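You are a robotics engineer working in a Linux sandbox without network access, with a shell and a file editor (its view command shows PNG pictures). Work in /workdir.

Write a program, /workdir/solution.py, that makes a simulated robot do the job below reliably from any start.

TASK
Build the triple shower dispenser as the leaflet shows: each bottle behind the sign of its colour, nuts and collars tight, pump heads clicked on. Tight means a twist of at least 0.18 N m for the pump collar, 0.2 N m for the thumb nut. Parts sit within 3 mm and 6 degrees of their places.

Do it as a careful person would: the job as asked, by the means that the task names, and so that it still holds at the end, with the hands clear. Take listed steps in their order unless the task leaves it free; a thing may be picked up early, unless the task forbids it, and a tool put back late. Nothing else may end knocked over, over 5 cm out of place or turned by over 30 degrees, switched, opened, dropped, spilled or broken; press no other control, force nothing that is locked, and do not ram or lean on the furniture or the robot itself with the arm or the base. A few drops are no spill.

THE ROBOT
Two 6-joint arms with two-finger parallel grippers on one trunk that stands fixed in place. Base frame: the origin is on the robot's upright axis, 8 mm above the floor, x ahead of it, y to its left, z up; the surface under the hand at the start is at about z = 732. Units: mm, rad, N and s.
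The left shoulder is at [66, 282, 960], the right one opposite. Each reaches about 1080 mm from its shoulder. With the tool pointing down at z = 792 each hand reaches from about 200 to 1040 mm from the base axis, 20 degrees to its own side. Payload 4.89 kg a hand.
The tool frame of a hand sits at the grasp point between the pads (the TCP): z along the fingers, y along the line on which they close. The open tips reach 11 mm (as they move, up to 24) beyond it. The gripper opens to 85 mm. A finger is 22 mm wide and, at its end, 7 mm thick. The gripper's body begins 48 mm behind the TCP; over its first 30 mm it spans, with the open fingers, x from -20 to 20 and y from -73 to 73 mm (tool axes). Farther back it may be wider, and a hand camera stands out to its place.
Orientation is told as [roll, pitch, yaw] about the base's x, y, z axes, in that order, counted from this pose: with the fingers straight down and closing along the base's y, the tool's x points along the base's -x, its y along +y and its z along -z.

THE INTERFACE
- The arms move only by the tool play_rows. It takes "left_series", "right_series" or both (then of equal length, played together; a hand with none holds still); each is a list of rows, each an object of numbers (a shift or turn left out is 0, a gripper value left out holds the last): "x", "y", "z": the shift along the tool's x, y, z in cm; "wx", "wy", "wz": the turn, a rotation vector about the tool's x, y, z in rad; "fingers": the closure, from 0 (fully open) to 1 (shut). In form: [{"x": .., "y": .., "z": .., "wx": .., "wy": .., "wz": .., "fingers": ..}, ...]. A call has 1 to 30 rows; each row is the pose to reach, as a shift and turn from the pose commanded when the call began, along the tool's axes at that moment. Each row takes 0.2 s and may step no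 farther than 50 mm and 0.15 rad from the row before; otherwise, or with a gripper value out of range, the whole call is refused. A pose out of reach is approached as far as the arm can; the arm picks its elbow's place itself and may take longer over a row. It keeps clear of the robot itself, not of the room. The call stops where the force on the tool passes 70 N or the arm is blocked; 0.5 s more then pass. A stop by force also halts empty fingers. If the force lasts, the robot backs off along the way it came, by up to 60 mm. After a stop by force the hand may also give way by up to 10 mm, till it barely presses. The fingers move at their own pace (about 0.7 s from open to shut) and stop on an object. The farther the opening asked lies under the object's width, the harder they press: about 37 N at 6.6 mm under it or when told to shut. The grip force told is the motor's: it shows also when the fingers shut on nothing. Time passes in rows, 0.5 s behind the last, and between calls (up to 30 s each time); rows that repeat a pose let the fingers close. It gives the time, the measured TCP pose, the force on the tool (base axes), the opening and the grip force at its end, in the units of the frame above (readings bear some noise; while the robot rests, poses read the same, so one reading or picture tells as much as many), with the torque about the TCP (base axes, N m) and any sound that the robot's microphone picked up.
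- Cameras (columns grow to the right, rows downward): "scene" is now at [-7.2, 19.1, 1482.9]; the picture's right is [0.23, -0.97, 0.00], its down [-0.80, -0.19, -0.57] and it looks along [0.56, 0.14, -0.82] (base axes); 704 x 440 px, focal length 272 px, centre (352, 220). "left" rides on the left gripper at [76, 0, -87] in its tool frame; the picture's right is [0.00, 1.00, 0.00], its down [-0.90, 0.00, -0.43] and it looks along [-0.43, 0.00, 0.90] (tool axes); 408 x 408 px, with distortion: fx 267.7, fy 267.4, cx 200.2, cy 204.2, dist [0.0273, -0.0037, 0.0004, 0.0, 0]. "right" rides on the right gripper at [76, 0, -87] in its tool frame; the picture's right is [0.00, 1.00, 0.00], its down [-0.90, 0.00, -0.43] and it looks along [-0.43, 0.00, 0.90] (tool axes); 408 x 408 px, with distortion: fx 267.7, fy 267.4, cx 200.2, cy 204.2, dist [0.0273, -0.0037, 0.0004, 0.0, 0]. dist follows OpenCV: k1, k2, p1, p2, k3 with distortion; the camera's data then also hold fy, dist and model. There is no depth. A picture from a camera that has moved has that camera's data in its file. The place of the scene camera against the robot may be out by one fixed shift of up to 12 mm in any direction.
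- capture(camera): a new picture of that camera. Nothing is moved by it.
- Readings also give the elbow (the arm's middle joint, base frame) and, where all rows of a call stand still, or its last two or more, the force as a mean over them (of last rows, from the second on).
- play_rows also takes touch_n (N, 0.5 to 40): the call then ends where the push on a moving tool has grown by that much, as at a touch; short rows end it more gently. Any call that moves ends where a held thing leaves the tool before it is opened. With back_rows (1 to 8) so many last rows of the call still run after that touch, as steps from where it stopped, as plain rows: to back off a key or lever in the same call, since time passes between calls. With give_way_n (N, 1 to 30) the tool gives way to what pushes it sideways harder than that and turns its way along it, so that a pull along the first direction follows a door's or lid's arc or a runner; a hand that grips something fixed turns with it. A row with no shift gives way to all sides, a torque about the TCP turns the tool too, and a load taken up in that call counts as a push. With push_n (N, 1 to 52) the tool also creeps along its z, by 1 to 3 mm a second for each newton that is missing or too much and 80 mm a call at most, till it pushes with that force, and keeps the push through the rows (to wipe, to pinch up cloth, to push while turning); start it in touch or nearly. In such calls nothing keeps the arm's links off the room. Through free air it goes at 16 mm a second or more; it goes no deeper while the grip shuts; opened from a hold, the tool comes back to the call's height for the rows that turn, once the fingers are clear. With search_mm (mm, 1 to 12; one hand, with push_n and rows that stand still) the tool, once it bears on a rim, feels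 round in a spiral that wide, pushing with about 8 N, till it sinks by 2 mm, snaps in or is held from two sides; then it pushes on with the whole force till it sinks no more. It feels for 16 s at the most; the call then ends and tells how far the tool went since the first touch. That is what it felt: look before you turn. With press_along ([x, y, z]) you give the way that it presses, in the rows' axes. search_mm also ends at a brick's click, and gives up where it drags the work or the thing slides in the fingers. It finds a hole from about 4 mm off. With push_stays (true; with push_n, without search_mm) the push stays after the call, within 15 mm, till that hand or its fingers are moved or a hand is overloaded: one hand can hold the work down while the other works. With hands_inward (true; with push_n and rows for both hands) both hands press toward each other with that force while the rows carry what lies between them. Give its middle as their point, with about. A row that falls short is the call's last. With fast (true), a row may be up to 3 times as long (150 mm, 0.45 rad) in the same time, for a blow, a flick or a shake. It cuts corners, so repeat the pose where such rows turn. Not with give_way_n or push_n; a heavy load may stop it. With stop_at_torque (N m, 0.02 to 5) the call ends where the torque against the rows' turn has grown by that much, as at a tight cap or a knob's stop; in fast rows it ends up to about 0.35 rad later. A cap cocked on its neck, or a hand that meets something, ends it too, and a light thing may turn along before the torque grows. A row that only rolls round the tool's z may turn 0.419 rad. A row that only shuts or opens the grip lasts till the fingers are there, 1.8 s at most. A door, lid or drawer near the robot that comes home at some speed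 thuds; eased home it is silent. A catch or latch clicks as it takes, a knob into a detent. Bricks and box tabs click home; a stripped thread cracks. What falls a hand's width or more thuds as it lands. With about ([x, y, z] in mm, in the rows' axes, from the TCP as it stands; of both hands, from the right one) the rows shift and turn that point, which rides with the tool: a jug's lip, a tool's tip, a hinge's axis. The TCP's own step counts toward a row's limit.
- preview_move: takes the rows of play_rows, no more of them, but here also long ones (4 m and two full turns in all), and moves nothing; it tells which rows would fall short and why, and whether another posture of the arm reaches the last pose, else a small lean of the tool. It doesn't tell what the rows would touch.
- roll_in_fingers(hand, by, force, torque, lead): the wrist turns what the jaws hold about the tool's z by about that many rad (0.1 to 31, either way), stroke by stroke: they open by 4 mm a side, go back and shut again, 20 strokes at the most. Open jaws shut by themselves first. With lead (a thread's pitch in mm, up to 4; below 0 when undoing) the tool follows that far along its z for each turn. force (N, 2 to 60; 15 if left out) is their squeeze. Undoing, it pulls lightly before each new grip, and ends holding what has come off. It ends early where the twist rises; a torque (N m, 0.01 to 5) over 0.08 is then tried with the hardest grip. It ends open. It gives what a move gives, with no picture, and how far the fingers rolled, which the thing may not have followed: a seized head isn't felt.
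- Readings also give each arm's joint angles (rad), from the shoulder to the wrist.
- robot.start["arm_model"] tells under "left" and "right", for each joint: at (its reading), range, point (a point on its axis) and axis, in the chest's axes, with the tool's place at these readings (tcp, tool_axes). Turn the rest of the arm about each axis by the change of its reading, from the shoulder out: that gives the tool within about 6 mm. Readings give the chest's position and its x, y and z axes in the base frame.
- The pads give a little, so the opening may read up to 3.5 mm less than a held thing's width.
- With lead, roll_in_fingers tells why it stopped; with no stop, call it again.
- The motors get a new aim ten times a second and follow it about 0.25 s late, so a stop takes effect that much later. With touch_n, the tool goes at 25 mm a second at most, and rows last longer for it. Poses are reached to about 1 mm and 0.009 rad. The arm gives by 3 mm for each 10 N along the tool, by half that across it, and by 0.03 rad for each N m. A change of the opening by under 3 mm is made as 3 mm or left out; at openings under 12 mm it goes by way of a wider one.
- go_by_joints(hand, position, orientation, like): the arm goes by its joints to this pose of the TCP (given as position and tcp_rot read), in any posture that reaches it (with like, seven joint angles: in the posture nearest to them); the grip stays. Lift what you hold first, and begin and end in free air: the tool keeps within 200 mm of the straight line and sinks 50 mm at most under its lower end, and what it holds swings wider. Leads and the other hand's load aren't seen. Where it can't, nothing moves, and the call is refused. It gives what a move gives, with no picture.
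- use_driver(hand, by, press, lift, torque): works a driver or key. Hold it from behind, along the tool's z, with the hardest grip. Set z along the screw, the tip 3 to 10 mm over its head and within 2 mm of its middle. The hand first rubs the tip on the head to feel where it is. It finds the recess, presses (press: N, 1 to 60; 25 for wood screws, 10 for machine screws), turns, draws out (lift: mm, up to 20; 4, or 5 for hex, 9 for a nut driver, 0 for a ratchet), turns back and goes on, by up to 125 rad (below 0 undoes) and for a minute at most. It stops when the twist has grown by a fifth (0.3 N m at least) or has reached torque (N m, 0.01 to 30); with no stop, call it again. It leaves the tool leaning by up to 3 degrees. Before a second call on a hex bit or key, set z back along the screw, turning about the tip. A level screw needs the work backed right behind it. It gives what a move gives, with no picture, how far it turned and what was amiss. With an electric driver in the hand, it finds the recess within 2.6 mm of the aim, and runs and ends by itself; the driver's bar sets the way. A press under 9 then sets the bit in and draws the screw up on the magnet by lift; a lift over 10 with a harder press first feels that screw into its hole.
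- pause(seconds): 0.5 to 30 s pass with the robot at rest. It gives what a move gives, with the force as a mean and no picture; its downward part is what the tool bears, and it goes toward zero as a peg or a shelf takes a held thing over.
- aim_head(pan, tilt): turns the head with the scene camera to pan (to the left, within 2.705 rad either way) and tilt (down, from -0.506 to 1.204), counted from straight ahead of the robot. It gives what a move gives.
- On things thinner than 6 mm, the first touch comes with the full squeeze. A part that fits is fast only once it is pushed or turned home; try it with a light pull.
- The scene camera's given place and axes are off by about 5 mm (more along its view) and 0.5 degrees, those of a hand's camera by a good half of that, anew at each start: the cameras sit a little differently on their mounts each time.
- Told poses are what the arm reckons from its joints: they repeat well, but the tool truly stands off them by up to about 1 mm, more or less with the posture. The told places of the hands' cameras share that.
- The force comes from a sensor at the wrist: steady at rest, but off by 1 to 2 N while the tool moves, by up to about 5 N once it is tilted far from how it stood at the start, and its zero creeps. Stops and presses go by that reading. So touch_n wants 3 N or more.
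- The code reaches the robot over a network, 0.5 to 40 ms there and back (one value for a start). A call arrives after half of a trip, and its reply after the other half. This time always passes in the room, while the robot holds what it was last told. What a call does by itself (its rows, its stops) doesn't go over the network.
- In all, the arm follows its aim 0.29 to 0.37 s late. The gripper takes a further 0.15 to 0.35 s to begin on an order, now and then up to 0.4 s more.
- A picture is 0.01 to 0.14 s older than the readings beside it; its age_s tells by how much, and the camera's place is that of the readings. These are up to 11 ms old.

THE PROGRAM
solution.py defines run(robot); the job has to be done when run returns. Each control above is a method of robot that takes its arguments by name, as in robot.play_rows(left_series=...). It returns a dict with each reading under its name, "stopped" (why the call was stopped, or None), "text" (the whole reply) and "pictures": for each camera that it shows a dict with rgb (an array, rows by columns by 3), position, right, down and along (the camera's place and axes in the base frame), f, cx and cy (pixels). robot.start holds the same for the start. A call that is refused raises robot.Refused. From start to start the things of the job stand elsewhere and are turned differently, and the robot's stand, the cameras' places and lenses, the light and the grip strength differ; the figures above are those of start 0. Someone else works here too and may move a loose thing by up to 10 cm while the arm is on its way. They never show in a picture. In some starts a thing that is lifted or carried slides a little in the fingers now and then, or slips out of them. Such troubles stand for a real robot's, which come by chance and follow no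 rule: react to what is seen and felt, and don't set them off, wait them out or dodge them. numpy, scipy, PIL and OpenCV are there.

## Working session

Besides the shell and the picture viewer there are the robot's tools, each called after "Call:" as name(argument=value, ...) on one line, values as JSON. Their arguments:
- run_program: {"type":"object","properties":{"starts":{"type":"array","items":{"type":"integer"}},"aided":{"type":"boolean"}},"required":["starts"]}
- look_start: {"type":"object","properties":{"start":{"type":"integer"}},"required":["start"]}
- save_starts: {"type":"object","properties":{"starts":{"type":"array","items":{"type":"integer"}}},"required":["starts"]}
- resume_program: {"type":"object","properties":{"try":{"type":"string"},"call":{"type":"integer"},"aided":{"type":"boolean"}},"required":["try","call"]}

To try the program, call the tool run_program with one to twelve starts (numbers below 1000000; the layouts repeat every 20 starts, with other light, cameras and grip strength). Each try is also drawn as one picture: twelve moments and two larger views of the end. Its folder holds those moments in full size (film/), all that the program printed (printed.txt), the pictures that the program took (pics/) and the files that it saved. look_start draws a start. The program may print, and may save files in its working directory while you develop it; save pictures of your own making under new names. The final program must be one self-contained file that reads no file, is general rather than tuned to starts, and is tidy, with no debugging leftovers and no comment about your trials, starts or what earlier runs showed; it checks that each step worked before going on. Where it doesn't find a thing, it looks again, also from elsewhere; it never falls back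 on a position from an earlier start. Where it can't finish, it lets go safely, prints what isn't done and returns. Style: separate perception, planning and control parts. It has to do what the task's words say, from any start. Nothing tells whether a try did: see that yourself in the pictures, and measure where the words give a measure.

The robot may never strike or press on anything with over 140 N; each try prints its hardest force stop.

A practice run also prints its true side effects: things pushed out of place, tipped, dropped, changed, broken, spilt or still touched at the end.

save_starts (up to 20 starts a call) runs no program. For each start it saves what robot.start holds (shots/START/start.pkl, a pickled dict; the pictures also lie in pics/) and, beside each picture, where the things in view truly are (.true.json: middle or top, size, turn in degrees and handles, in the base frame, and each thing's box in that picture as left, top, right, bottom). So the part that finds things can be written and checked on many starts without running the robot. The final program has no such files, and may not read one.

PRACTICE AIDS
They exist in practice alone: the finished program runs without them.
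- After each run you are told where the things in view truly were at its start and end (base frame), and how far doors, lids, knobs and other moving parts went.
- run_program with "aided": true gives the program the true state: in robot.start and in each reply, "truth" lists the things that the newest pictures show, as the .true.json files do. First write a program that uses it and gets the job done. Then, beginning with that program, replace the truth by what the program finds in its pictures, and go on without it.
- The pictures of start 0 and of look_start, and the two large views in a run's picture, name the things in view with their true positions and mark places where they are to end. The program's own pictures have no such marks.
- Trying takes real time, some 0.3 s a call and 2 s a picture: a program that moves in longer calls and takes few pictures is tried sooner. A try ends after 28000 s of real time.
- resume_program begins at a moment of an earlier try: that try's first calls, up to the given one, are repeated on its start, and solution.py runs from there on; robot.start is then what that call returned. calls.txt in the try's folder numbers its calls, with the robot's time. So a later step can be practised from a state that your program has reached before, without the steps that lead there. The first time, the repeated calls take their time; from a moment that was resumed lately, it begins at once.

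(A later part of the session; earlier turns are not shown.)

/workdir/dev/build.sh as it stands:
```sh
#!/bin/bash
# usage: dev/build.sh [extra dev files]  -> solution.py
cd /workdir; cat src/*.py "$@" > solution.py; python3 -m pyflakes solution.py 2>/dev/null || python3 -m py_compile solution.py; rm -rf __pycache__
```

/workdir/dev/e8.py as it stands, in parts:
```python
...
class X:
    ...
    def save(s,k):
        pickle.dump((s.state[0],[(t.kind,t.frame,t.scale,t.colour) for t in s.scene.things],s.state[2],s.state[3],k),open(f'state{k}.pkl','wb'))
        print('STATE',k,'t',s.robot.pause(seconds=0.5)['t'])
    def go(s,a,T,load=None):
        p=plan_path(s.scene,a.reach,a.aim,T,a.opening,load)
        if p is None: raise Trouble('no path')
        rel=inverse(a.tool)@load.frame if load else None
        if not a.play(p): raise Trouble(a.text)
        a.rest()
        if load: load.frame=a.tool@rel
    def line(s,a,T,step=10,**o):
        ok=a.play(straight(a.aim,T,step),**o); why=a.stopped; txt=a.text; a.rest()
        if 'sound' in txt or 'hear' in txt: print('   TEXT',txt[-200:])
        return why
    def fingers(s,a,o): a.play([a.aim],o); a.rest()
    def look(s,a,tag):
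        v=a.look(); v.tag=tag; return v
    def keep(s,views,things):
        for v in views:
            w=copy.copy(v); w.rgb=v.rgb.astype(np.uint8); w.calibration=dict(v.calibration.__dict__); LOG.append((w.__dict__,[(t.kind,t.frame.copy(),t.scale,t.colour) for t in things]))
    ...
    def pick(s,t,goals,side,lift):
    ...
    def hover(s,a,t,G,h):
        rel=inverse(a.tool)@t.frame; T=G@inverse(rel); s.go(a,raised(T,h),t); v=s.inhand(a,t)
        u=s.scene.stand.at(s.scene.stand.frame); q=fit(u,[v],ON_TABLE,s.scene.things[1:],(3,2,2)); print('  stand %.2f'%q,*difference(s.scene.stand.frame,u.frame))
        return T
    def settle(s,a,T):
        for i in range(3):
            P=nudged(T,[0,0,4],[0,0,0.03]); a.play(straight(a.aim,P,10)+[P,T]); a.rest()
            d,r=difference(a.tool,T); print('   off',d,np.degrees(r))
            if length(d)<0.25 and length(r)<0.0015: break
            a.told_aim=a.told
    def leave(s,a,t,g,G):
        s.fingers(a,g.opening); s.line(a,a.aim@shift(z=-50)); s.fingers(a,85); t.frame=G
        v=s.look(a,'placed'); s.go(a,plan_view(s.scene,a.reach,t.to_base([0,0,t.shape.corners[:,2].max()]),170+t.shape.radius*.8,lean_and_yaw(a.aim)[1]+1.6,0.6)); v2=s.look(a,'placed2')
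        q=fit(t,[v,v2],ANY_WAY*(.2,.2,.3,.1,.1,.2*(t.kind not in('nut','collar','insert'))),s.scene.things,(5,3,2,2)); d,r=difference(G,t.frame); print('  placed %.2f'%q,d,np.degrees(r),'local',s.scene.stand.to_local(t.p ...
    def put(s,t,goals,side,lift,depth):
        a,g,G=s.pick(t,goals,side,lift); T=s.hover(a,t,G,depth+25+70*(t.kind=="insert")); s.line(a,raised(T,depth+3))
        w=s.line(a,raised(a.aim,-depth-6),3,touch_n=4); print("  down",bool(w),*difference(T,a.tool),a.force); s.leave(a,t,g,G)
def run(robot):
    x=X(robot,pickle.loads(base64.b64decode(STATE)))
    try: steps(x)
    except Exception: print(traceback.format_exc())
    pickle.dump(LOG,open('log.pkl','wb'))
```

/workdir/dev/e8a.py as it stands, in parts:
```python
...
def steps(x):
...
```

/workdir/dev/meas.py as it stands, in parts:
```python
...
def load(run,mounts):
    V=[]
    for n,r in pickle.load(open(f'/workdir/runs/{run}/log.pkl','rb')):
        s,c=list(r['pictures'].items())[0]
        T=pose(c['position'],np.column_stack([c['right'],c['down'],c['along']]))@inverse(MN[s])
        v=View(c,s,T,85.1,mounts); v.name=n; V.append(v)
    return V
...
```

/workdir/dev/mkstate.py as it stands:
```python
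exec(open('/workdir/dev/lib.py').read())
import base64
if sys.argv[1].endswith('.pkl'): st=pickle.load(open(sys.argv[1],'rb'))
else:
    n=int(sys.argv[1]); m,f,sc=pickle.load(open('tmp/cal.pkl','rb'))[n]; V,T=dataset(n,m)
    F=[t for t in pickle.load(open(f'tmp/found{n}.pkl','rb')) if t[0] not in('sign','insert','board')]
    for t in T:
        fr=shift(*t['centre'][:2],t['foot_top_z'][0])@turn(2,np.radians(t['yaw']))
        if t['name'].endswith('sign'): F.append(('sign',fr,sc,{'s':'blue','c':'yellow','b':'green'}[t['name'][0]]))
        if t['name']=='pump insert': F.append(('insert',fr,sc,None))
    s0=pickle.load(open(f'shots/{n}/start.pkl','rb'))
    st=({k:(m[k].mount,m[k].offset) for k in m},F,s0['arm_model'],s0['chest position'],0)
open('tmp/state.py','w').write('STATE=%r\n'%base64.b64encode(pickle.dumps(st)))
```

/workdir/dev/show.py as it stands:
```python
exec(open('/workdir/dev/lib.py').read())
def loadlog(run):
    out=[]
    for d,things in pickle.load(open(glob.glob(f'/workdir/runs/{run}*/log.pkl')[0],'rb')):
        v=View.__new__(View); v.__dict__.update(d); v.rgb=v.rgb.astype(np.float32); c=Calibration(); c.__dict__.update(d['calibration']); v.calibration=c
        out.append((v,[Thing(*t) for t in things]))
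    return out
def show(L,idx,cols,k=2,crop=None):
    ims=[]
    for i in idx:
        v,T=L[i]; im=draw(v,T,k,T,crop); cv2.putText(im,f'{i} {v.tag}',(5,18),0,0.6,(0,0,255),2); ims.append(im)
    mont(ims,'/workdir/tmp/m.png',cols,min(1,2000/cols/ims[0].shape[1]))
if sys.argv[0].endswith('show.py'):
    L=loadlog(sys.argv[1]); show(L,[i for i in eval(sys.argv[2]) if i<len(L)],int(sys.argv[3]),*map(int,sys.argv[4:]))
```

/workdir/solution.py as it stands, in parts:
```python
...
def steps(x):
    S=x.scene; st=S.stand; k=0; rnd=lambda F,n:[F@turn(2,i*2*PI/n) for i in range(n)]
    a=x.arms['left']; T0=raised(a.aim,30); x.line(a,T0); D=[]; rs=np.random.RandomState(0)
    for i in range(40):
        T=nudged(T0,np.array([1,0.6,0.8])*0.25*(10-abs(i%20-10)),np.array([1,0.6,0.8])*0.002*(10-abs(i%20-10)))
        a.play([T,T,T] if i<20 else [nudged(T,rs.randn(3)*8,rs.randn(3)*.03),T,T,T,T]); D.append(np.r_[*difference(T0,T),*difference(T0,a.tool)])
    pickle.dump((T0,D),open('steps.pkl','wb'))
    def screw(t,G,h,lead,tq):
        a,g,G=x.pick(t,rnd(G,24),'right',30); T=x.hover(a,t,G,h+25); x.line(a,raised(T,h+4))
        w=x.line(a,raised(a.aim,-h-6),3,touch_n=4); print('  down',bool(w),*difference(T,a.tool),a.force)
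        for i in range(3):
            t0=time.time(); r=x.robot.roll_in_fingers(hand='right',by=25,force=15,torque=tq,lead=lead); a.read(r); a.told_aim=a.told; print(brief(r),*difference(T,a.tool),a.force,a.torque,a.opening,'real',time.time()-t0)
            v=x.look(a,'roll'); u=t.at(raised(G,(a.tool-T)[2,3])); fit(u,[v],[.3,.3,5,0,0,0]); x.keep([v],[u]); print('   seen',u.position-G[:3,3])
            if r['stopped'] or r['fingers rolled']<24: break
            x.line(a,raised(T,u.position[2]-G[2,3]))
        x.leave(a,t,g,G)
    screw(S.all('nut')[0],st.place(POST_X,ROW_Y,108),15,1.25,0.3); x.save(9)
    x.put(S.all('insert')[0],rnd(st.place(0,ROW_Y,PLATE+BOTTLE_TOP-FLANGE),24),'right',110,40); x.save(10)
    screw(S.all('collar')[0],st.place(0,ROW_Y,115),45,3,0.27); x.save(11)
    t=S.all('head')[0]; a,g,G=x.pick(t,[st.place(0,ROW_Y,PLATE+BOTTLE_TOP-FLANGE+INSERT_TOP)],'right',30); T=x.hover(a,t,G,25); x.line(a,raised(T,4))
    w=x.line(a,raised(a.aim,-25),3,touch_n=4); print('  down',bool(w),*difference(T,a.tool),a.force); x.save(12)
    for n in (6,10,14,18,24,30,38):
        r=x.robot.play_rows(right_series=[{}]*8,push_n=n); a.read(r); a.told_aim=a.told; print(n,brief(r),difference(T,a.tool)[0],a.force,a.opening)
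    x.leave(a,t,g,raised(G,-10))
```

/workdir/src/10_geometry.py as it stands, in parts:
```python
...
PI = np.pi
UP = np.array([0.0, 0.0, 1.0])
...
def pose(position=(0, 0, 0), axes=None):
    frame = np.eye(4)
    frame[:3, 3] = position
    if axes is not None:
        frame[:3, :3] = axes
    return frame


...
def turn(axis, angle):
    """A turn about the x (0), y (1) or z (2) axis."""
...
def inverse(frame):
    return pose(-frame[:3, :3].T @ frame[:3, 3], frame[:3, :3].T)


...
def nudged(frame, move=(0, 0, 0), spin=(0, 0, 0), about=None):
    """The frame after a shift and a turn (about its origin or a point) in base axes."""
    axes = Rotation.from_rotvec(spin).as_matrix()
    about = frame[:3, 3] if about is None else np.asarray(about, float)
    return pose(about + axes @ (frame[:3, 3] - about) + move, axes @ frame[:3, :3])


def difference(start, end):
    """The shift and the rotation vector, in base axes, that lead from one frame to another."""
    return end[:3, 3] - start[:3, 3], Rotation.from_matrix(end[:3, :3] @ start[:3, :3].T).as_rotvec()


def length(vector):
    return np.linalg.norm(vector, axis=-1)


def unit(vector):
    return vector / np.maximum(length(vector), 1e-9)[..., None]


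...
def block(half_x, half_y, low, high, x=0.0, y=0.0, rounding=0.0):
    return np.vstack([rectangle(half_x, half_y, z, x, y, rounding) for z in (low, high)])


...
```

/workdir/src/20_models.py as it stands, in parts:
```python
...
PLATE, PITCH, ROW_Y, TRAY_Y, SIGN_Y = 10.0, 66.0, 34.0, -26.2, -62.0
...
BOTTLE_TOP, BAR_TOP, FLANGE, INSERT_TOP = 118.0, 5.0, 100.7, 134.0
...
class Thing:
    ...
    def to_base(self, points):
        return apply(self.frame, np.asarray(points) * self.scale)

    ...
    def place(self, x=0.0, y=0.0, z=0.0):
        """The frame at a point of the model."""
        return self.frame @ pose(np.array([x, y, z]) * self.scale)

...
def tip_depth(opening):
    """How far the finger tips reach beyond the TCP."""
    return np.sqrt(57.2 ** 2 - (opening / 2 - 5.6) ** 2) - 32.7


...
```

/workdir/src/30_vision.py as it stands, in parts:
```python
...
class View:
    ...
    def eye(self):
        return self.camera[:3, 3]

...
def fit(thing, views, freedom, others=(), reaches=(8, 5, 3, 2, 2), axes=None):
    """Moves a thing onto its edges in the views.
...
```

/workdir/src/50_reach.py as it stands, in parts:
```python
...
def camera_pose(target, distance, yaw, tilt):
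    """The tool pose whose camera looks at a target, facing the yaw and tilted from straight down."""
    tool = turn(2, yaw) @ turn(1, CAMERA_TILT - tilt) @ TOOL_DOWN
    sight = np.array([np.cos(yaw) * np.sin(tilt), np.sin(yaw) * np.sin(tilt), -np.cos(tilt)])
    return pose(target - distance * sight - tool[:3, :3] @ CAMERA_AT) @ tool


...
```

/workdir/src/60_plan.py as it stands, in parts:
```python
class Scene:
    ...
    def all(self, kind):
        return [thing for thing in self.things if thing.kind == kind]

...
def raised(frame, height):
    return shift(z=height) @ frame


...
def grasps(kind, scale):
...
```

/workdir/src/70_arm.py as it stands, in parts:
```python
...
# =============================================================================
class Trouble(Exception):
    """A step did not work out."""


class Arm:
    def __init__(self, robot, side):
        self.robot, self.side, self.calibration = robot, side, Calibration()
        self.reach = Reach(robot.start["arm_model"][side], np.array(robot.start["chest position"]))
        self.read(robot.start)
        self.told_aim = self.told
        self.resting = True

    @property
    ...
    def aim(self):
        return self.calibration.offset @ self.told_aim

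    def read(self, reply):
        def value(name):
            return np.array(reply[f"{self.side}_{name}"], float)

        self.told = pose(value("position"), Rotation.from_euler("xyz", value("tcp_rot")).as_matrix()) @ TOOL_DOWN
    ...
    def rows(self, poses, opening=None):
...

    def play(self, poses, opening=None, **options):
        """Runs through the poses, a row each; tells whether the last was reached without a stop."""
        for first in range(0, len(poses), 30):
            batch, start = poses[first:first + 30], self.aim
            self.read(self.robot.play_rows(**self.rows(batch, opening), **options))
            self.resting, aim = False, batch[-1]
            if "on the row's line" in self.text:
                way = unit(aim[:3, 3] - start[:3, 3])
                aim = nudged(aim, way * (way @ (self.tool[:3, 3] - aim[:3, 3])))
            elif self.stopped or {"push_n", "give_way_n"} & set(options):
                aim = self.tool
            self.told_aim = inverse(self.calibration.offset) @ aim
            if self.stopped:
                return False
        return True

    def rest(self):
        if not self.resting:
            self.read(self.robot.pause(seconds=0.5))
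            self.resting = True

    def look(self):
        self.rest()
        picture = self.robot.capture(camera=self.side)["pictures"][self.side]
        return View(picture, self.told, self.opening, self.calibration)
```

Call:
resume_program(try="012_start0", call=323, aided=true)

```text
start 0: the program ran to its end; ended at 826 s after 195 calls; force stops 0; side effects: none; picture: runs/013_start0/film.png
truly, at the start (base frame, mm): dispenser stand middle [545.0, 126.0, 792.0], turned 162.0 degrees; drip tray middle [338.0, 440.0, 742.0], turned -88.0 degrees; square bottle middle [610.0, 404.0, 789.0], turned -111.0 degrees; shampoo sign middle [481.0, 322.0, 752.0], turned -69.0 degrees; pump insert middle [594.0, -42.0, 805.0], turned -105.0 degrees; square bottle middle [580.0, 483.0, 789.0], turned -97.0 degrees; conditioner sign middle [434.0, 444.0, 752.0], turned -69.0 degrees; pump insert middle [581.0, -93.0, 805.0], turned -105.0 degrees; square bottle middle [606.0, 275.0, 789.0], turned -100.0 degrees; body wash sign middle [458.0, 383.0, 752.0], turned -69.0 degrees; pump insert middle [567.0, -145.0, 805.0], turned -105.0 degrees; locking bar middle [320.0, 138.0, 750.0], turned -97.0 degrees; pump collar middle [395.0, -4.0, 740.0], turned 82.0 degrees; pump head middle [410.0, -170.0, 754.0], turned -104.0 degrees; pump collar middle [492.0, -81.0, 740.0], turned 50.0 degrees; pump head middle [397.0, -226.0, 754.0], turned -104.0 degrees
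truly, at the end (base frame, mm): dispenser stand middle [545.0, 126.0, 792.0], turned 162.0 degrees; drip tray middle [554.0, 150.0, 752.0], turned -18.0 degrees; square bottle middle [595.0, 76.0, 799.0], turned -108.0 degrees; shampoo sign middle [482.0, 322.0, 752.0], turned -69.0 degrees; pump insert middle [536.0, 96.0, 824.0], turned -93.0 degrees; square bottle middle [536.0, 96.0, 799.0], turned -108.0 degrees; conditioner sign middle [564.0, 183.0, 755.0], turned 162.0 degrees; pump insert middle [581.0, -93.0, 805.0], turned -105.0 degrees; square bottle middle [476.0, 115.0, 799.0], turned -108.0 degrees; body wash sign middle [503.0, 202.0, 755.0], turned 162.0 degrees; pump insert middle [567.0, -145.0, 805.0], turned -105.0 degrees; locking bar middle [536.0, 95.0, 834.0], turned -18.0 degrees; pump collar middle [395.0, -4.0, 740.0], turned 82.0 degrees; pump head middle [410.0, -170.0, 754.0], turned -104.0 degrees; pump collar middle [492.0, -81.0, 740.0], turned 50.0 degrees; pump head middle [543.0, 115.0, 890.0], turned 160.0 degrees
0.7  33.19 27.03]
STATE 10 t 669.7
== collar
  grasp cost 0.01 [4.65 8.77]
  fit 0.90 [-0.48 -0.08  0.02] [0. 0. 0.] z 0.01866212179563085
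  at grasp None [-1.79 -0.48  0.58] [-0.  0. -0.] [-1.2 -0.1  0.3]
  closed 30.8 30.514959525878524 36.5 [-1.   0.   0.3] [-1.79 -0.48  0.68] [-0.  0. -0.]
  lifted None 30.8 [-1.4  0.2 -0.1]
  inhand 0.88 [-0.34 -0.2   0.59] [-0.08 -0.84  0.12]
  inhand 0.83 [-0.28  0.31  0.47] [ 0.08 -0.8   0.03]
  stand 0.77 [0.1  0.24 0.  ] [0. 0. 0.]
  down True [0.17 0.41 6.27] [ 0. -0. -0.] [-1.3  0.3  0.8]
{'stopped': 'the twist at the wrist rose to the torque asked for', 't': 753.5, 'fingers rolled': 10.455, 'strokes': 6} [2.27 2.41 1.87] [-0.01  0.01 -0.38] [-1.4  0.8  0.6] [-0.1  -0.22  0.  ] 46.0 real 61.679128646850586
   seen [0.03 0.08 1.45]
  placed 0.78 [ 0.44 -0.02  1.12] [ 0.06 -0.75 -0.01] local [ -0.44  33.87 116.17]
STATE 11 t 766.6
== head
  grasp cost 0.29 [15.67 13.16]
  fit 0.87 [-0.12  0.06  0.41] [0. 0. 0.] z 10.423921967648141
  at grasp None [-1.23  0.25 -0.05] [-0.    0.   -0.01] [-1.5  0.4  0.9]
  closed 22.9 22.646322163859537 37.1 [-1.4  0.5  1.2] [-1.23  0.25  0.05] [-0.    0.   -0.01]
  lifted None 22.9 [-1.4  0.6  0.5]
  inhand 0.88 [0.29 0.51 0.7 ] [-0.04  0.64  1.68]
  inhand 0.79 [0.01 0.7  1.3 ] [-0.35  0.17  1.72]
  stand 0.76 [ 0.09 -0.25  0.  ] [0. 0. 0.]
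  down True [ 0.1   0.07 -2.78] [0. 0. 0.] [-1.   0.6 -1.3]
STATE 12 t 797.6
6 {'stopped': None, 't': 799.8, "right joints allow a turn about the tool's z of": [0.524, -5.585]} [ 0.6   0.37 -4.18] [-2.1  0.3  6.3] 22.9
10 {'stopped': None, 't': 802.1, "right joints allow a turn about the tool's z of": [0.524, -5.585]} [ 0.7   0.07 -4.28] [-2.2 -0.1 10.2] 22.9
14 {'stopped': None, 't': 804.3, "right joints allow a turn about the tool's z of": [0.524, -5.585]} [ 0.5   0.17 -4.28] [-2.  -0.7 13.9] 22.9
18 {'stopped': None, 't': 806.5, "right joints allow a turn about the tool's z of": [0.524, -5.585]} [ 0.5   0.27 -4.38] [-2.2 -1.6 17.8] 22.9
24 {'stopped': None, 't': 808.8, "right joints allow a turn about the tool's z of": [0.524, -5.585]} [ 0.6   0.57 -4.38] [-3.4 -2.2 23.9] 22.9
30 {'stopped': None, 't': 811.0, "right joints allow a turn about the tool's z of": [0.524, -5.585]} [ 0.8   0.17 -4.48] [-5.  -2.  29.9] 22.9
38 {'stopped': None, 't': 813.3, "right joints allow a turn about the tool's z of": [0.524, -5.585]} [ 1.5   1.77 -6.18] [-5.   0.8 40.7] 22.9
  placed 0.60 [ 0.15 -0.47  0.93] [-1.91  1.88 -1.7 ] local [ -0.29  34.42 151.85]
```

```bash
cd /workdir && head -22 runs/013_start0/printed.txt; python3 dev/show.py 013 'range(4,30)' 8 2 110; cat > tmp/b.py <<'EOF'
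exec(open('/workdir/dev/lib.py').read())
T0,D=pickle.load(open('runs/013_start0/steps.pkl','rb')); D=np.array(D); print(T0)
for i,d in enumerate(D): print(i,d[:3],d[6:9],(d[3:6]*1000).round(),(d[9:]*1000).round())
EOF
python3 tmp/b.py
```

```text
== nut
  grasp cost 0.02 [4.78 4.06]
  fit 0.88 [-0.04  0.25 -0.51] [0. 0. 0.] z -0.5263269866979402
  at grasp None [ 0.2  -0.28 -0.18] [ 0.  0. -0.] [-0.6  0.   0.5]
  closed 24.9 24.949337977133386 37.2 [-1.1 -0.1  0.5] [ 0.2  -0.28 -0.18] [ 0.  0. -0.]
  lifted None 24.9 [-0.9  0.2 -0.5]
  inhand 0.90 [-0.28 -0.2   0.63] [ 0.06  0.14 -0.08]
  inhand 0.87 [-0.36 -0.36  0.42] [ 0.15  0.08 -0.09]
  stand 0.81 [0.43 0.53 0.  ] [0. 0. 0.]
  down True [-0.03  0.12  7.26] [-0.  0. -0.] [-4.2  2.5  0.7]
{'stopped': None, 't': 608.0, 'fingers rolled': 18.326, 'strokes': 7} [-0.53  0.12  5.16] [ 0.01  0.   -2.61] [-1.6  0.2  0.3] [-0.04 -0.24  0.  ] 37.2 real 70.03788089752197
   seen [-0.17  0.01  4.13]
  placed 0.88 [-0.26 -0.16  4.15] [-0.51  0.07  0.01] local [122.21  34.24 112.32]
STATE 9 t 620.4
== insert
  grasp cost 0.02 [5.57 4.65]
  fit 0.77 [ 0.31 -0.24 -0.28] [0. 0. 0.] z 8.737777894039098
  at grasp None [-0.42 -0.65 -1.06] [-0.    0.01 -0.  ] [-1.4  0.3  1.1]
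  closed 14.3 14.6817258096208 36.7 [-1.1  0.4  1.1] [-0.42 -0.75 -1.06] [-0.  0. -0.]
  lifted None 14.3 [-1.1  0.4  0.2]
  inhand 0.51 [-1.11  0.26  1.62] [-0.13 -0.26  0.1 ]
  inhand 0.65 [-0.51 -0.11  2.04] [-0.13  0.67 -0.01]
[[  -0.27   -0.96    0.04  515.41]
 [  -0.95    0.28    0.14   28.29]
 [  -0.15   -0.     -0.99 1022.23]
 [   0.      0.      0.      1.  ]]
0 [0. 0. 0.] [-0.1  0.1  0. ] [0. 0. 0.] [ 2. -1.  1.]
1 [0.25 0.15 0.2 ] [-0.1  0.1  0. ] [2. 1. 2.] [ 2. -1.  1.]
2 [0.5 0.3 0.4] [0.9 0.2 0.8] [4. 2. 3.] [9. 2. 2.]
3 [0.75 0.45 0.6 ] [0.9 0.2 0.8] [6. 4. 5.] [9. 2. 2.]
4 [1.  0.6 0.8] [0.9 0.2 0.8] [8. 5. 6.] [9. 2. 2.]
5 [1.25 0.75 1.  ] [0.9 0.2 0.8] [10.  6.  8.] [9. 2. 2.]
6 [1.5 0.9 1.2] [1.8 0.4 1.2] [12.  7. 10.] [17.  4.  8.]
7 [1.75 1.05 1.4 ] [1.8 0.4 1.2] [14.  8. 11.] [17.  4.  8.]
8 [2.  1.2 1.6] [1.8 0.2 2.3] [16. 10. 13.] [17.  4.  8.]
9 [2.25 1.35 1.8 ] [2.6 0.4 2.4] [18. 11. 14.] [16. 12. 10.]
10 [2.5 1.5 2. ] [2.7 0.3 2.4] [20. 12. 16.] [24. 15. 17.]
11 [2.25 1.35 1.8 ] [2.7 0.3 2.5] [18. 11. 14.] [24. 15. 17.]
12 [2.  1.2 1.6] [2.6 0.4 2.5] [16. 10. 13.] [16. 12. 11.]
13 [1.75 1.05 1.4 ] [1.7 0.2 1.4] [14.  8. 11.] [16. 12. 11.]
14 [1.5 0.9 1.2] [1.7 0.2 1.3] [12.  7. 10.] [16. 12. 11.]
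15 [1.25 0.75 1.  ] [1.8 0.2 1.3] [10.  6.  8.] [16. 12. 11.]
16 [1.  0.6 0.8] [1.2 0.  0.9] [8. 5. 6.] [10.  1. 11.]
17 [0.75 0.45 0.6 ] [1.1 0.  0.9] [6. 4. 5.] [9. 2. 2.]
18 [0.5 0.3 0.4] [1.  0.1 0. ] [4. 2. 3.] [9. 2. 2.]
19 [0.25 0.15 0.2 ] [ 0.  -0.1  0.2] [2. 1. 2.] [9. 2. 2.]
20 [0. 0. 0.] [ 0.2 -0.4  0.1] [0. 0. 0.] [ 7.  5. -4.]
21 [0.25 0.15 0.2 ] [ 0.5 -0.3  0. ] [2. 1. 2.] [8. 3. 3.]
22 [0.5 0.3 0.4] [ 0.4 -0.2  0.7] [4. 2. 3.] [ 9.  3. -0.]
23 [0.75 0.45 0.6 ] [0.9 0.  0.3] [6. 4. 5.] [10.  2.  3.]
24 [1.  0.6 0.8] [1.4 0.2 1. ] [8. 5. 6.] [10.  3.  7.]
25 [1.25 0.75 1.  ] [1.4 0.3 1.4] [10.  6.  8.] [13.  8.  8.]
26 [1.5 0.9 1.2] [1.7 0.1 1.3] [12.  7. 10.] [13. 10.  6.]
27 [1.75 1.05 1.4 ] [1.5 0.3 1. ] [14.  8. 11.] [16.  7.  9.]
28 [2.  1.2 1.6] [2.5 0.5 1.8] [16. 10. 13.] [23. 12. 11.]
29 [2.25 1.35 1.8 ] [2.8 0.8 2. ] [18. 11. 14.] [23. 12.  9.]
30 [2.5 1.5 2. ] [2.6 0.8 2.6] [20. 12. 16.] [23. 10. 17.]
31 [2.25 1.35 1.8 ] [2.7 0.4 2. ] [18. 11. 14.] [23. 10. 19.]
32 [2.  1.2 1.6] [2.5 0.3 1.8] [16. 10. 13.] [15.  8. 10.]
33 [1.75 1.05 1.4 ] [2.5 0.6 1.8] [14.  8. 11.] [12. 11.  8.]
34 [1.5 0.9 1.2] [1.7 0.4 1.5] [12.  7. 10.] [14.  5.  5.]
35 [1.25 0.75 1.  ] [1.2 0.  1.2] [10.  6.  8.] [12.  4.  3.]
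36 [1.  0.6 0.8] [ 1.5 -0.5  0.7] [8. 5. 6.] [13.  6.  1.]
37 [0.75 0.45 0.6 ] [1.1 0.  0.9] [6. 4. 5.] [10.  2.  5.]
38 [0.5 0.3 0.4] [1.  0.  0.5] [4. 2. 3.] [8. 4. 3.]
39 [0.25 0.15 0.2 ] [ 0.1 -0.2  0.5] [2. 1. 2.] [8. 4. 3.]
```

View /workdir/tmp/m.png

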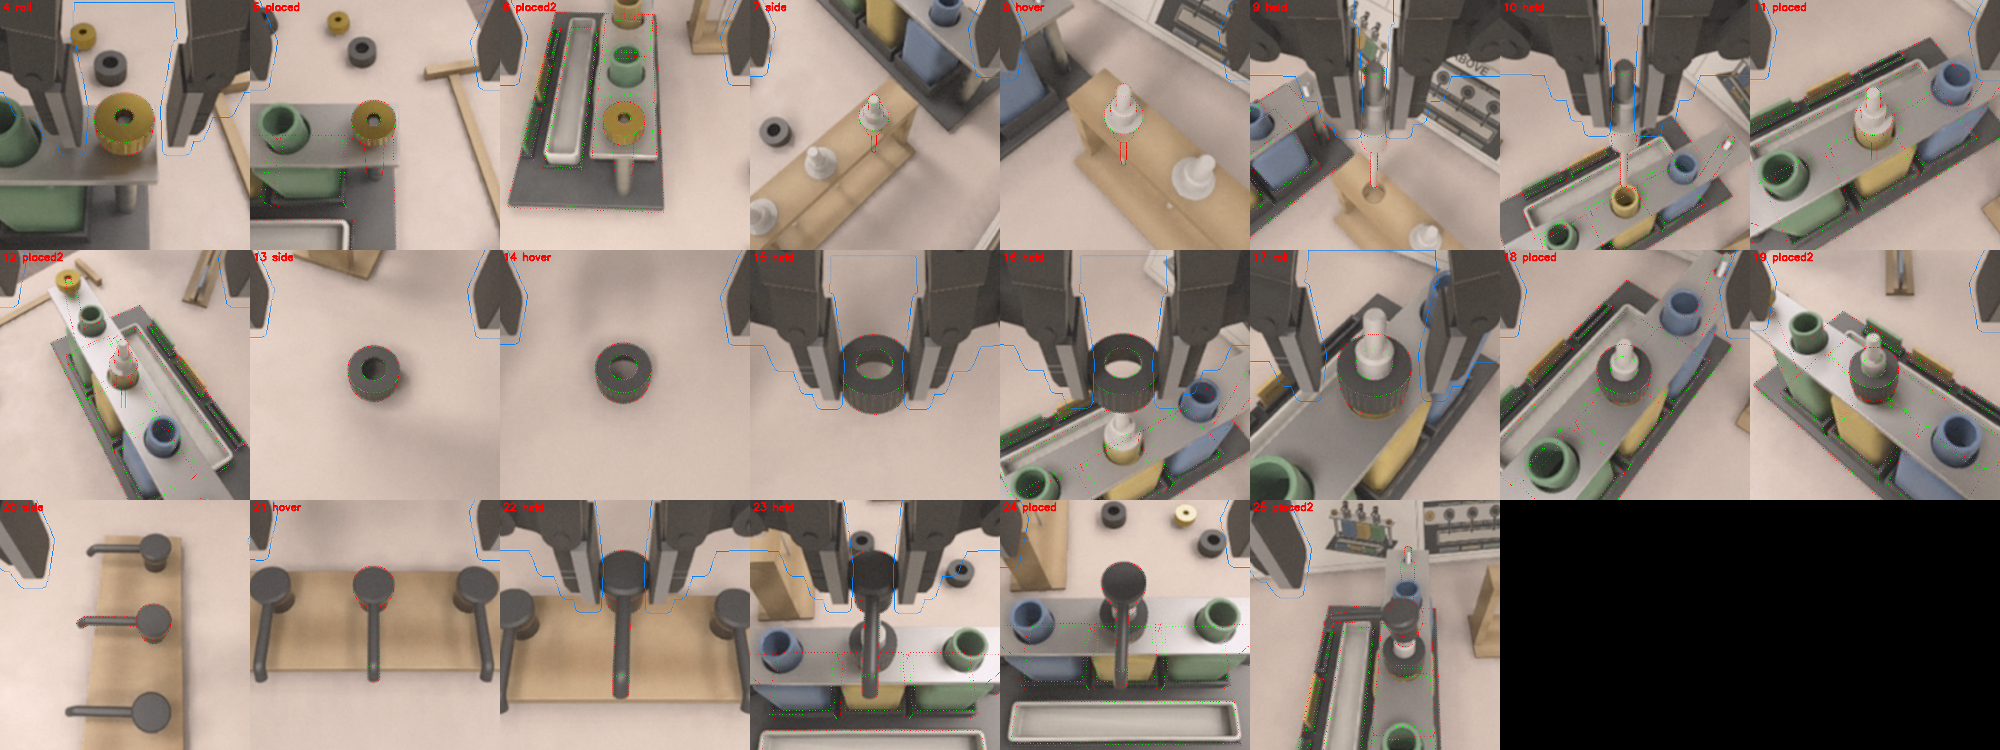

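```bash
cd /workdir
python3 - <<'EOF'
p='/workdir/src/70_arm.py'; s=open(p).read()
a=s.index('    def play('); b=s.index('    def look')
s=s[:a]+'''    def play(self, poses, opening=None, **options):
        """Runs through the poses, a row each; tells whether the last was reached without a stop."""
        for first in range(0, len(poses), 30):
            batch, start = poses[first:first + 30], self.aim
            self.read(self.robot.play_rows(**self.rows(batch, opening), **options))
            self.aim, self.resting = batch[-1], False
            move = self.aim[:3, 3] - start[:3, 3]
            lever = np.block([[np.eye(3), np.cross(move, np.eye(3))], [np.zeros((3, 3)), np.eye(3)]])
            self.doubt = lever @ self.doubt @ lever.T
            if self.stopped and "on the row's line" in self.stopped:
                self.aim = nudged(self.aim, unit(move) * (unit(move) @ difference(self.aim, self.tool)[0]))
                self.doubt[:3, :3] += 0.2 * np.outer(unit(move), unit(move))
            elif self.stopped or {"push_n", "give_way_n"} & set(options):
                self.lose_aim()
            if self.stopped:
                return False
        return True

    def lose_aim(self):
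        self.aim, self.doubt, self.resting = self.tool, 4 * POSE_SCATTER, False

    def rest(self):
        """Lets the arm settle. Rows count from the commanded pose, so its estimate is corrected by the reading."""
        if not self.resting:
            self.read(self.robot.pause(seconds=0.5))
            self.resting = True
            miss = np.r_[difference(self.aim, self.tool)]
            if length(miss[:3]) > 3 or length(miss[3:]) > 0.03:
                self.doubt = self.doubt + 20 * POSE_SCATTER
            gain = self.doubt @ np.linalg.inv(self.doubt + POSE_SCATTER)
            self.aim = nudged(self.aim, *np.split(gain @ miss, 2))
            self.doubt = self.doubt - gain @ self.doubt + 0.01 * POSE_SCATTER

'''+s[b:]
s=s.replace('''        return self.calibration.offset @ self.told_aim
''','''        return self.calibration.offset @ self.told_aim

    @aim.setter
    def aim(self, tool):
        self.told_aim = inverse(self.calibration.offset) @ tool
''').replace('''        self.told_aim = self.told
        self.resting = True
''','''        self.told_aim, self.doubt, self.resting = self.told, 0.1 * POSE_SCATTER, True
''').replace("class Trouble","POSE_SCATTER = np.diag([0.35] * 3 + [0.003] * 3) ** 2\n\n\nclass Trouble")
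open(p,'w').write(s)
EOF
cat > dev/e8a.py <<'EOF'
def brief(r): return {k:v for k,v in r.items() if not k.startswith(('left_','chest','truth','text','right_','head pan','pictures','right joints'))}
def steps(x):
    S=x.scene; st=S.stand; a=x.arms['right']; L=x.arms['left']; t=S.all('head')[0]; G=st.place(0,ROW_Y,PLATE+BOTTLE_TOP-FLANGE+INSERT_TOP); t.frame=raised(G,-3)
    x.go(L,camera_pose(G[:3,3]+[0,0,-10],270,-1.3,1.2))
    def see(tag):
        v=x.look(L,tag); w=x.look(a,tag); q=fit(t,[v,w],[2,2,5,.03,.03,.05],(),(6,4,3,2,2)); x.keep([v],[t]); print(tag,'%.2f'%q,t.position-G[:3,3],np.degrees(difference(G,t.frame)[1]))
    see('held'); x.fingers(a,40); see('released'); x.line(a,raised(a.aim,25)); x.fingers(a,0)
    T=pose(t.to_base([0,0,23.5])+UP*tip_depth(0),a.aim[:3,:3]); x.line(a,raised(T,5)); w=x.line(a,raised(T,-12),3,touch_n=3); print('down',bool(w),difference(T,a.tool)[0],a.text.split('head pan')[1])
    for n in (5,9,13,18,24,30,38,46):
        r=x.robot.play_rows(right_series=[{}]*8,push_n=n); a.read(r); a.lose_aim(); print(n,brief(r),difference(T,a.tool)[0],a.force)
    x.line(a,raised(T,15)); x.fingers(a,60); see('pressed')
    g=[g for g in grasps('head',t.scale) if abs(g.tilt)<.01 and g.cost==0]; P=min((t.frame@h.frame for h in g),key=lambda P:length(difference(P,a.aim)[1]))
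    x.line(a,P); x.fingers(a,0); print(a.force); w=x.line(a,raised(a.aim,8),1,touch_n=3.5); print('pull',bool(w),difference(P,a.tool)[0],a.force); see('pulled'); x.fingers(a,40); x.line(a,raised(T,30))
EOF
grep -n "797.6" runs/013_start0/calls.txt; python3 dev/mkstate.py runs/013_start0/state12.pkl && dev/build.sh tmp/state.py dev/e8.py dev/e8a.py
```

```text
501:501 797.6 s pause
```

Call:
resume_program(try="013_start0", call=501, aided=true)

```text
start 0: the program ran to its end; ended at 734 s after 42 calls; force stops 0; side effects: none; picture: runs/014_start0/film.png
truly, at the start (base frame, mm): dispenser stand middle [545.0, 126.0, 792.0], turned 162.0 degrees; drip tray middle [338.0, 440.0, 742.0], turned -88.0 degrees; square bottle middle [610.0, 404.0, 789.0], turned -111.0 degrees; shampoo sign middle [481.0, 322.0, 752.0], turned -69.0 degrees; pump insert middle [594.0, -42.0, 805.0], turned -105.0 degrees; square bottle middle [580.0, 483.0, 789.0], turned -97.0 degrees; conditioner sign middle [434.0, 444.0, 752.0], turned -69.0 degrees; pump insert middle [581.0, -93.0, 805.0], turned -105.0 degrees; square bottle middle [606.0, 275.0, 789.0], turned -100.0 degrees; body wash sign middle [458.0, 383.0, 752.0], turned -69.0 degrees; pump insert middle [567.0, -145.0, 805.0], turned -105.0 degrees; locking bar middle [320.0, 138.0, 750.0], turned -97.0 degrees; pump collar middle [395.0, -4.0, 740.0], turned 82.0 degrees; pump head middle [410.0, -170.0, 754.0], turned -104.0 degrees; pump collar middle [492.0, -81.0, 740.0], turned 50.0 degrees; pump head middle [397.0, -226.0, 754.0], turned -104.0 degrees
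truly, at the end (base frame, mm): dispenser stand middle [545.0, 127.0, 792.0], turned 162.0 degrees; drip tray middle [554.0, 150.0, 752.0], turned -18.0 degrees; square bottle middle [595.0, 76.0, 799.0], turned -108.0 degrees; shampoo sign middle [482.0, 322.0, 752.0], turned -69.0 degrees; pump insert middle [594.0, -42.0, 805.0], turned -105.0 degrees; square bottle middle [536.0, 96.0, 799.0], turned -108.0 degrees; conditioner sign middle [564.0, 183.0, 755.0], turned 162.0 degrees; pump insert middle [581.0, -93.0, 805.0], turned -105.0 degrees; square bottle middle [476.0, 115.0, 799.0], turned -108.0 degrees; body wash sign middle [503.0, 203.0, 755.0], turned 162.0 degrees; pump insert middle [567.0, -145.0, 805.0], turned -105.0 degrees; locking bar middle [536.0, 95.0, 834.0], turned -18.0 degrees; pump collar middle [395.0, -4.0, 740.0], turned 82.0 degrees; pump head middle [410.0, -170.0, 754.0], turned -104.0 degrees; pump collar middle [492.0, -81.0, 740.0], turned 50.0 degrees; pump head middle [397.0, -226.0, 754.0], turned -104.0 degrees
held 0.43 [ 1.21  0.22 -2.71] [ 0.11 -0.18  0.98]
released 0.43 [ 1.56  0.05 -2.42] [-0.09 -0.25  1.58]
down False [  0.3    0.46 -11.7 ] , tilt: [0.237, 0.96]
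5 {'stopped': None, 't': 696.2} [  0.4    0.66 -23.9 ] [-1.3  0.3  0.6]
9 {'stopped': None, 't': 698.5} [  1.     0.86 -51.3 ] [-1.   0.6  1. ]
13 {'stopped': None, 't': 700.7} [  1.5    1.26 -52.8 ] [-3.4 -1.7 13.2]
18 {'stopped': None, 't': 702.9} [  1.3    1.26 -52.9 ] [-3.5 -2.4 17.1]
24 {'stopped': None, 't': 705.2} [  1.5    1.46 -52.9 ] [-4.6 -3.5 23.2]
30 {'stopped': None, 't': 707.4} [  2.     1.76 -52.8 ] [-5.6 -4.6 29.3]
38 {'stopped': None, 't': 709.7} [  2.1    1.76 -52.9 ] [-6.6 -6.  37.3]
46 {'stopped': None, 't': 711.9} [  2.3    1.96 -52.9 ] [-8.4 -7.1 45.4]
pressed 0.32 [ 1.34  0.64 -1.55] [ 2.26 -0.4   2.67]
[-1.   0.3  0.9]
pull False [0.33 0.36 7.35] [-1.4  0.5  0.3]
pulled 0.44 [ 1.48  0.8  -1.69] [1.42 0.15 2.68]
```

```bash
cd /workdir && python3 - <<'EOF'
p='/workdir/dev/e8a.py'; s=open(p).read()
s=s.replace('''    x.go(L,camera_pose''','''    rnd=lambda F,n:[F@turn(2,i*2*PI/n) for i in range(n)]
    x.put(S.all('insert')[0],rnd(st.place(0,ROW_Y,PLATE+BOTTLE_TOP-FLANGE),24),'right',110,40)
    c=S.all('collar')[0]; h=45; a,g,C=x.pick(c,rnd(st.place(0,ROW_Y,116.2),24),'right',30); T=x.hover(a,c,C,h+25); x.line(a,raised(T,h+4))
    w=x.line(a,raised(a.aim,-h-6),3,touch_n=4); print('  down',bool(w),*difference(T,a.tool),a.force)
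    r=x.robot.roll_in_fingers(hand='right',by=31,force=15,torque=0.27,lead=3); a.read(r); a.lose_aim(); print(brief(r),*difference(T,a.tool)); x.leave(a,c,g,C); x.save(11)
    a,g,G=x.pick(t,[G],'right',30); T=x.hover(a,t,G,25); x.line(a,raised(T,4))
    w=x.line(a,raised(a.aim,-25),3,touch_n=4); print('  down',bool(w),*difference(T,a.tool),a.force); t.frame=raised(G,difference(T,a.tool)[0][2])
    x.go(L,camera_pose''').replace("; t.frame=raised(G,-3)","")
open(p,'w').write(s)
p='/workdir/dev/e8.py'; s=open(p).read()
s=s.replace('''def run(robot):
''','''_read=Arm.read
def read(s,r):
    for k,v in r.items():
        if not k.startswith(('left','right','chest','truth','text','head pan','pictures','stopped','arm_model','fingers rolled','strokes')) and k!='t': print('   KEY',k,str(v)[:100])
    return _read(s,r)
Arm.read=read
def run(robot):
''')
open(p,'w').write(s)
EOF
python3 dev/mkstate.py runs/012_start0/state8.pkl && dev/build.sh tmp/state.py dev/e8.py dev/e8a.py
```

```text
(no output)
```

Call:
resume_program(try="012_start0", call=323, aided=true)

```text
start 0: the program ran to its end; ended at 628 s after 138 calls; force stops 0; side effects: none; picture: runs/015_start0/film.png
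truly, at the start (base frame, mm): dispenser stand middle [545.0, 126.0, 792.0], turned 162.0 degrees; drip tray middle [338.0, 440.0, 742.0], turned -88.0 degrees; square bottle middle [610.0, 404.0, 789.0], turned -111.0 degrees; shampoo sign middle [481.0, 322.0, 752.0], turned -69.0 degrees; pump insert middle [594.0, -42.0, 805.0], turned -105.0 degrees; square bottle middle [580.0, 483.0, 789.0], turned -97.0 degrees; conditioner sign middle [434.0, 444.0, 752.0], turned -69.0 degrees; pump insert middle [581.0, -93.0, 805.0], turned -105.0 degrees; square bottle middle [606.0, 275.0, 789.0], turned -100.0 degrees; body wash sign middle [458.0, 383.0, 752.0], turned -69.0 degrees; pump insert middle [567.0, -145.0, 805.0], turned -105.0 degrees; locking bar middle [320.0, 138.0, 750.0], turned -97.0 degrees; pump collar middle [395.0, -4.0, 740.0], turned 82.0 degrees; pump head middle [410.0, -170.0, 754.0], turned -104.0 degrees; pump collar middle [492.0, -81.0, 740.0], turned 50.0 degrees; pump head middle [397.0, -226.0, 754.0], turned -104.0 degrees
truly, at the end (base frame, mm): dispenser stand middle [545.0, 127.0, 792.0], turned 162.0 degrees; drip tray middle [553.0, 150.0, 752.0], turned -18.0 degrees; square bottle middle [595.0, 76.0, 799.0], turned -108.0 degrees; shampoo sign middle [482.0, 322.0, 752.0], turned -69.0 degrees; pump insert middle [536.0, 95.0, 824.0], turned -80.0 degrees; square bottle middle [535.0, 96.0, 799.0], turned -108.0 degrees; conditioner sign middle [564.0, 183.0, 755.0], turned 162.0 degrees; pump insert middle [581.0, -93.0, 805.0], turned -105.0 degrees; square bottle middle [475.0, 115.0, 799.0], turned -108.0 degrees; body wash sign middle [503.0, 203.0, 755.0], turned 162.0 degrees; pump insert middle [567.0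, -145.0, 805.0], turned -105.0 degrees; locking bar middle [536.0, 95.0, 834.0], turned -18.0 degrees; pump collar middle [395.0, -4.0, 740.0], turned 82.0 degrees; pump head middle [410.0, -170.0, 754.0], turned -104.0 degrees; pump collar middle [492.0, -81.0, 740.0], turned 50.0 degrees; pump head middle [542.0, 115.0, 887.0], turned 162.0 degrees
0.03 -0.08] [0. 0. 0.]
  lifted None 14.3 [-1.   0.3  0. ]
  inhand 0.57 [-0.79 -0.43  1.17] [-0.09 -0.17 -0.06]
  inhand 0.69 [ 0.14 -0.23  1.96] [-0.06  1.29 -0.06]
  stand 0.81 [0.36 0.27 0.  ] [0. 0. 0.]
  down True [ 0.42  0.16 -0.49] [ 0. -0. -0.] [-1.   0.4  0.8]
  placed 0.76 [ 0.76  0.18 -0.48] [ 0.08 -0.11 -0.  ] local [-0.7  33.58 26.8 ]
== collar
  grasp cost 0.01 [4.65 8.77]
  fit 0.44 [-0.27 -0.09  0.32] [0. 0. 0.] z 0.3299578318283096
  at grasp None [0.   0.03 0.08] [0. 0. 0.] [-1.   0.5  0.4]
  closed 0.0 30.514959525878524 30.6 [-0.8  0.5  0.6] [0.   0.03 0.08] [0. 0. 0.]
  lifted None 0.0 [-1.2  0.3  0.2]
  inhand 0.12 [ 0.31 -0.08  0.09] [0.05 0.07 0.02]
  inhand 0.32 [-0.69  0.2  -0.27] [-0.02 -0.17  0.14]
  stand 0.78 [0.09 0.33 0.  ] [0. 0. 0.]
  down True [ 0.81  0.48 40.71] [-0.  0. -0.] [-0.7  0.2  0.8]
{'stopped': 'the jaws are shut, and hold nothing', 't': 531.4, 'fingers rolled': 0.0, 'strokes': 0} [ 0.81  0.48 40.71] [-0.  0. -0.]
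  placed 0.38 [-0.02 -0.25 -1.67] [-1.66 -0.2   0.01] local [ -0.06  34.26 114.46]
STATE 11 t 544.6
== head
  grasp cost 0.29 [15.67 12.79]
  fit 0.88 [-0.07  0.09  0.4 ] [0. 0. 0.] z 10.41462244955022
  at grasp None [ 0.01  0.22 -0.15] [-0. -0. -0.] [-1.1  0.5  0.3]
  closed 22.9 22.646322163859537 36.9 [-0.9  0.5  0.6] [ 0.01  0.32 -0.05] [-0. -0. -0.]
  lifted None 22.9 [-0.9  0.4 -0.2]
  inhand 0.89 [-0.09 -0.08  0.74] [ 0.34  0.47 -0.32]
  inhand 0.85 [-0.09 -0.09  0.96] [-0.06 -0.01 -0.27]
  stand 0.75 [-0.07 -0.1   0.  ] [0. 0. 0.]
  down True [ 0.14  0.39 -2.79] [-0.    0.    0.01] [-1.2  0.3 -1.5]
held 0.80 [ 0.13  0.2  -3.05] [ 0.19 -0.02  0.54]
released 0.82 [ 1.18  0.25 -4.83] [0.32 0.16 0.74]
down True [ 0.11  0.32 -0.29] , tilt: [0.237, 0.96]
5 {'stopped': None, 't': 594.8} [ 0.21  0.32 -0.89] [-1.1  0.8  4.6]
9 {'stopped': None, 't': 597.0} [ 0.61  0.72 -1.29] [-1.4  0.5  8.6]
13 {'stopped': None, 't': 599.3} [ 0.51  0.62 -2.19] [-1.2  0.3 12.7]
   KEY heard snap
18 {'stopped': None, 't': 601.5, 'heard': 'snap'} [ 0.51  0.72 -6.49] [-2.  -0.4 18.8]
24 {'stopped': None, 't': 603.8} [ 1.01  0.62 -6.69] [-2.  -0.2 25. ]
30 {'stopped': None, 't': 606.0} [ 1.21  0.82 -6.89] [-3.  -1.  30.8]
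38 {'stopped': None, 't': 608.2} [ 1.31  0.72 -7.59] [-1.8 -1.  36.6]
46 {'stopped': None, 't': 610.5} [ 1.61  0.92 -7.79] [-4.2 -2.8 47.1]
pressed 0.48 [ 0.95  1.42 -6.66] [2.27 0.82 0.34]
[-1.2  0.3  0.8]
pull False [ 0.41 -0.02  5.96] [-1.1  0.  -1.7]
pulled 0.78 [ 0.74  0.42 -4.86] [0.09 1.55 0.14]
```

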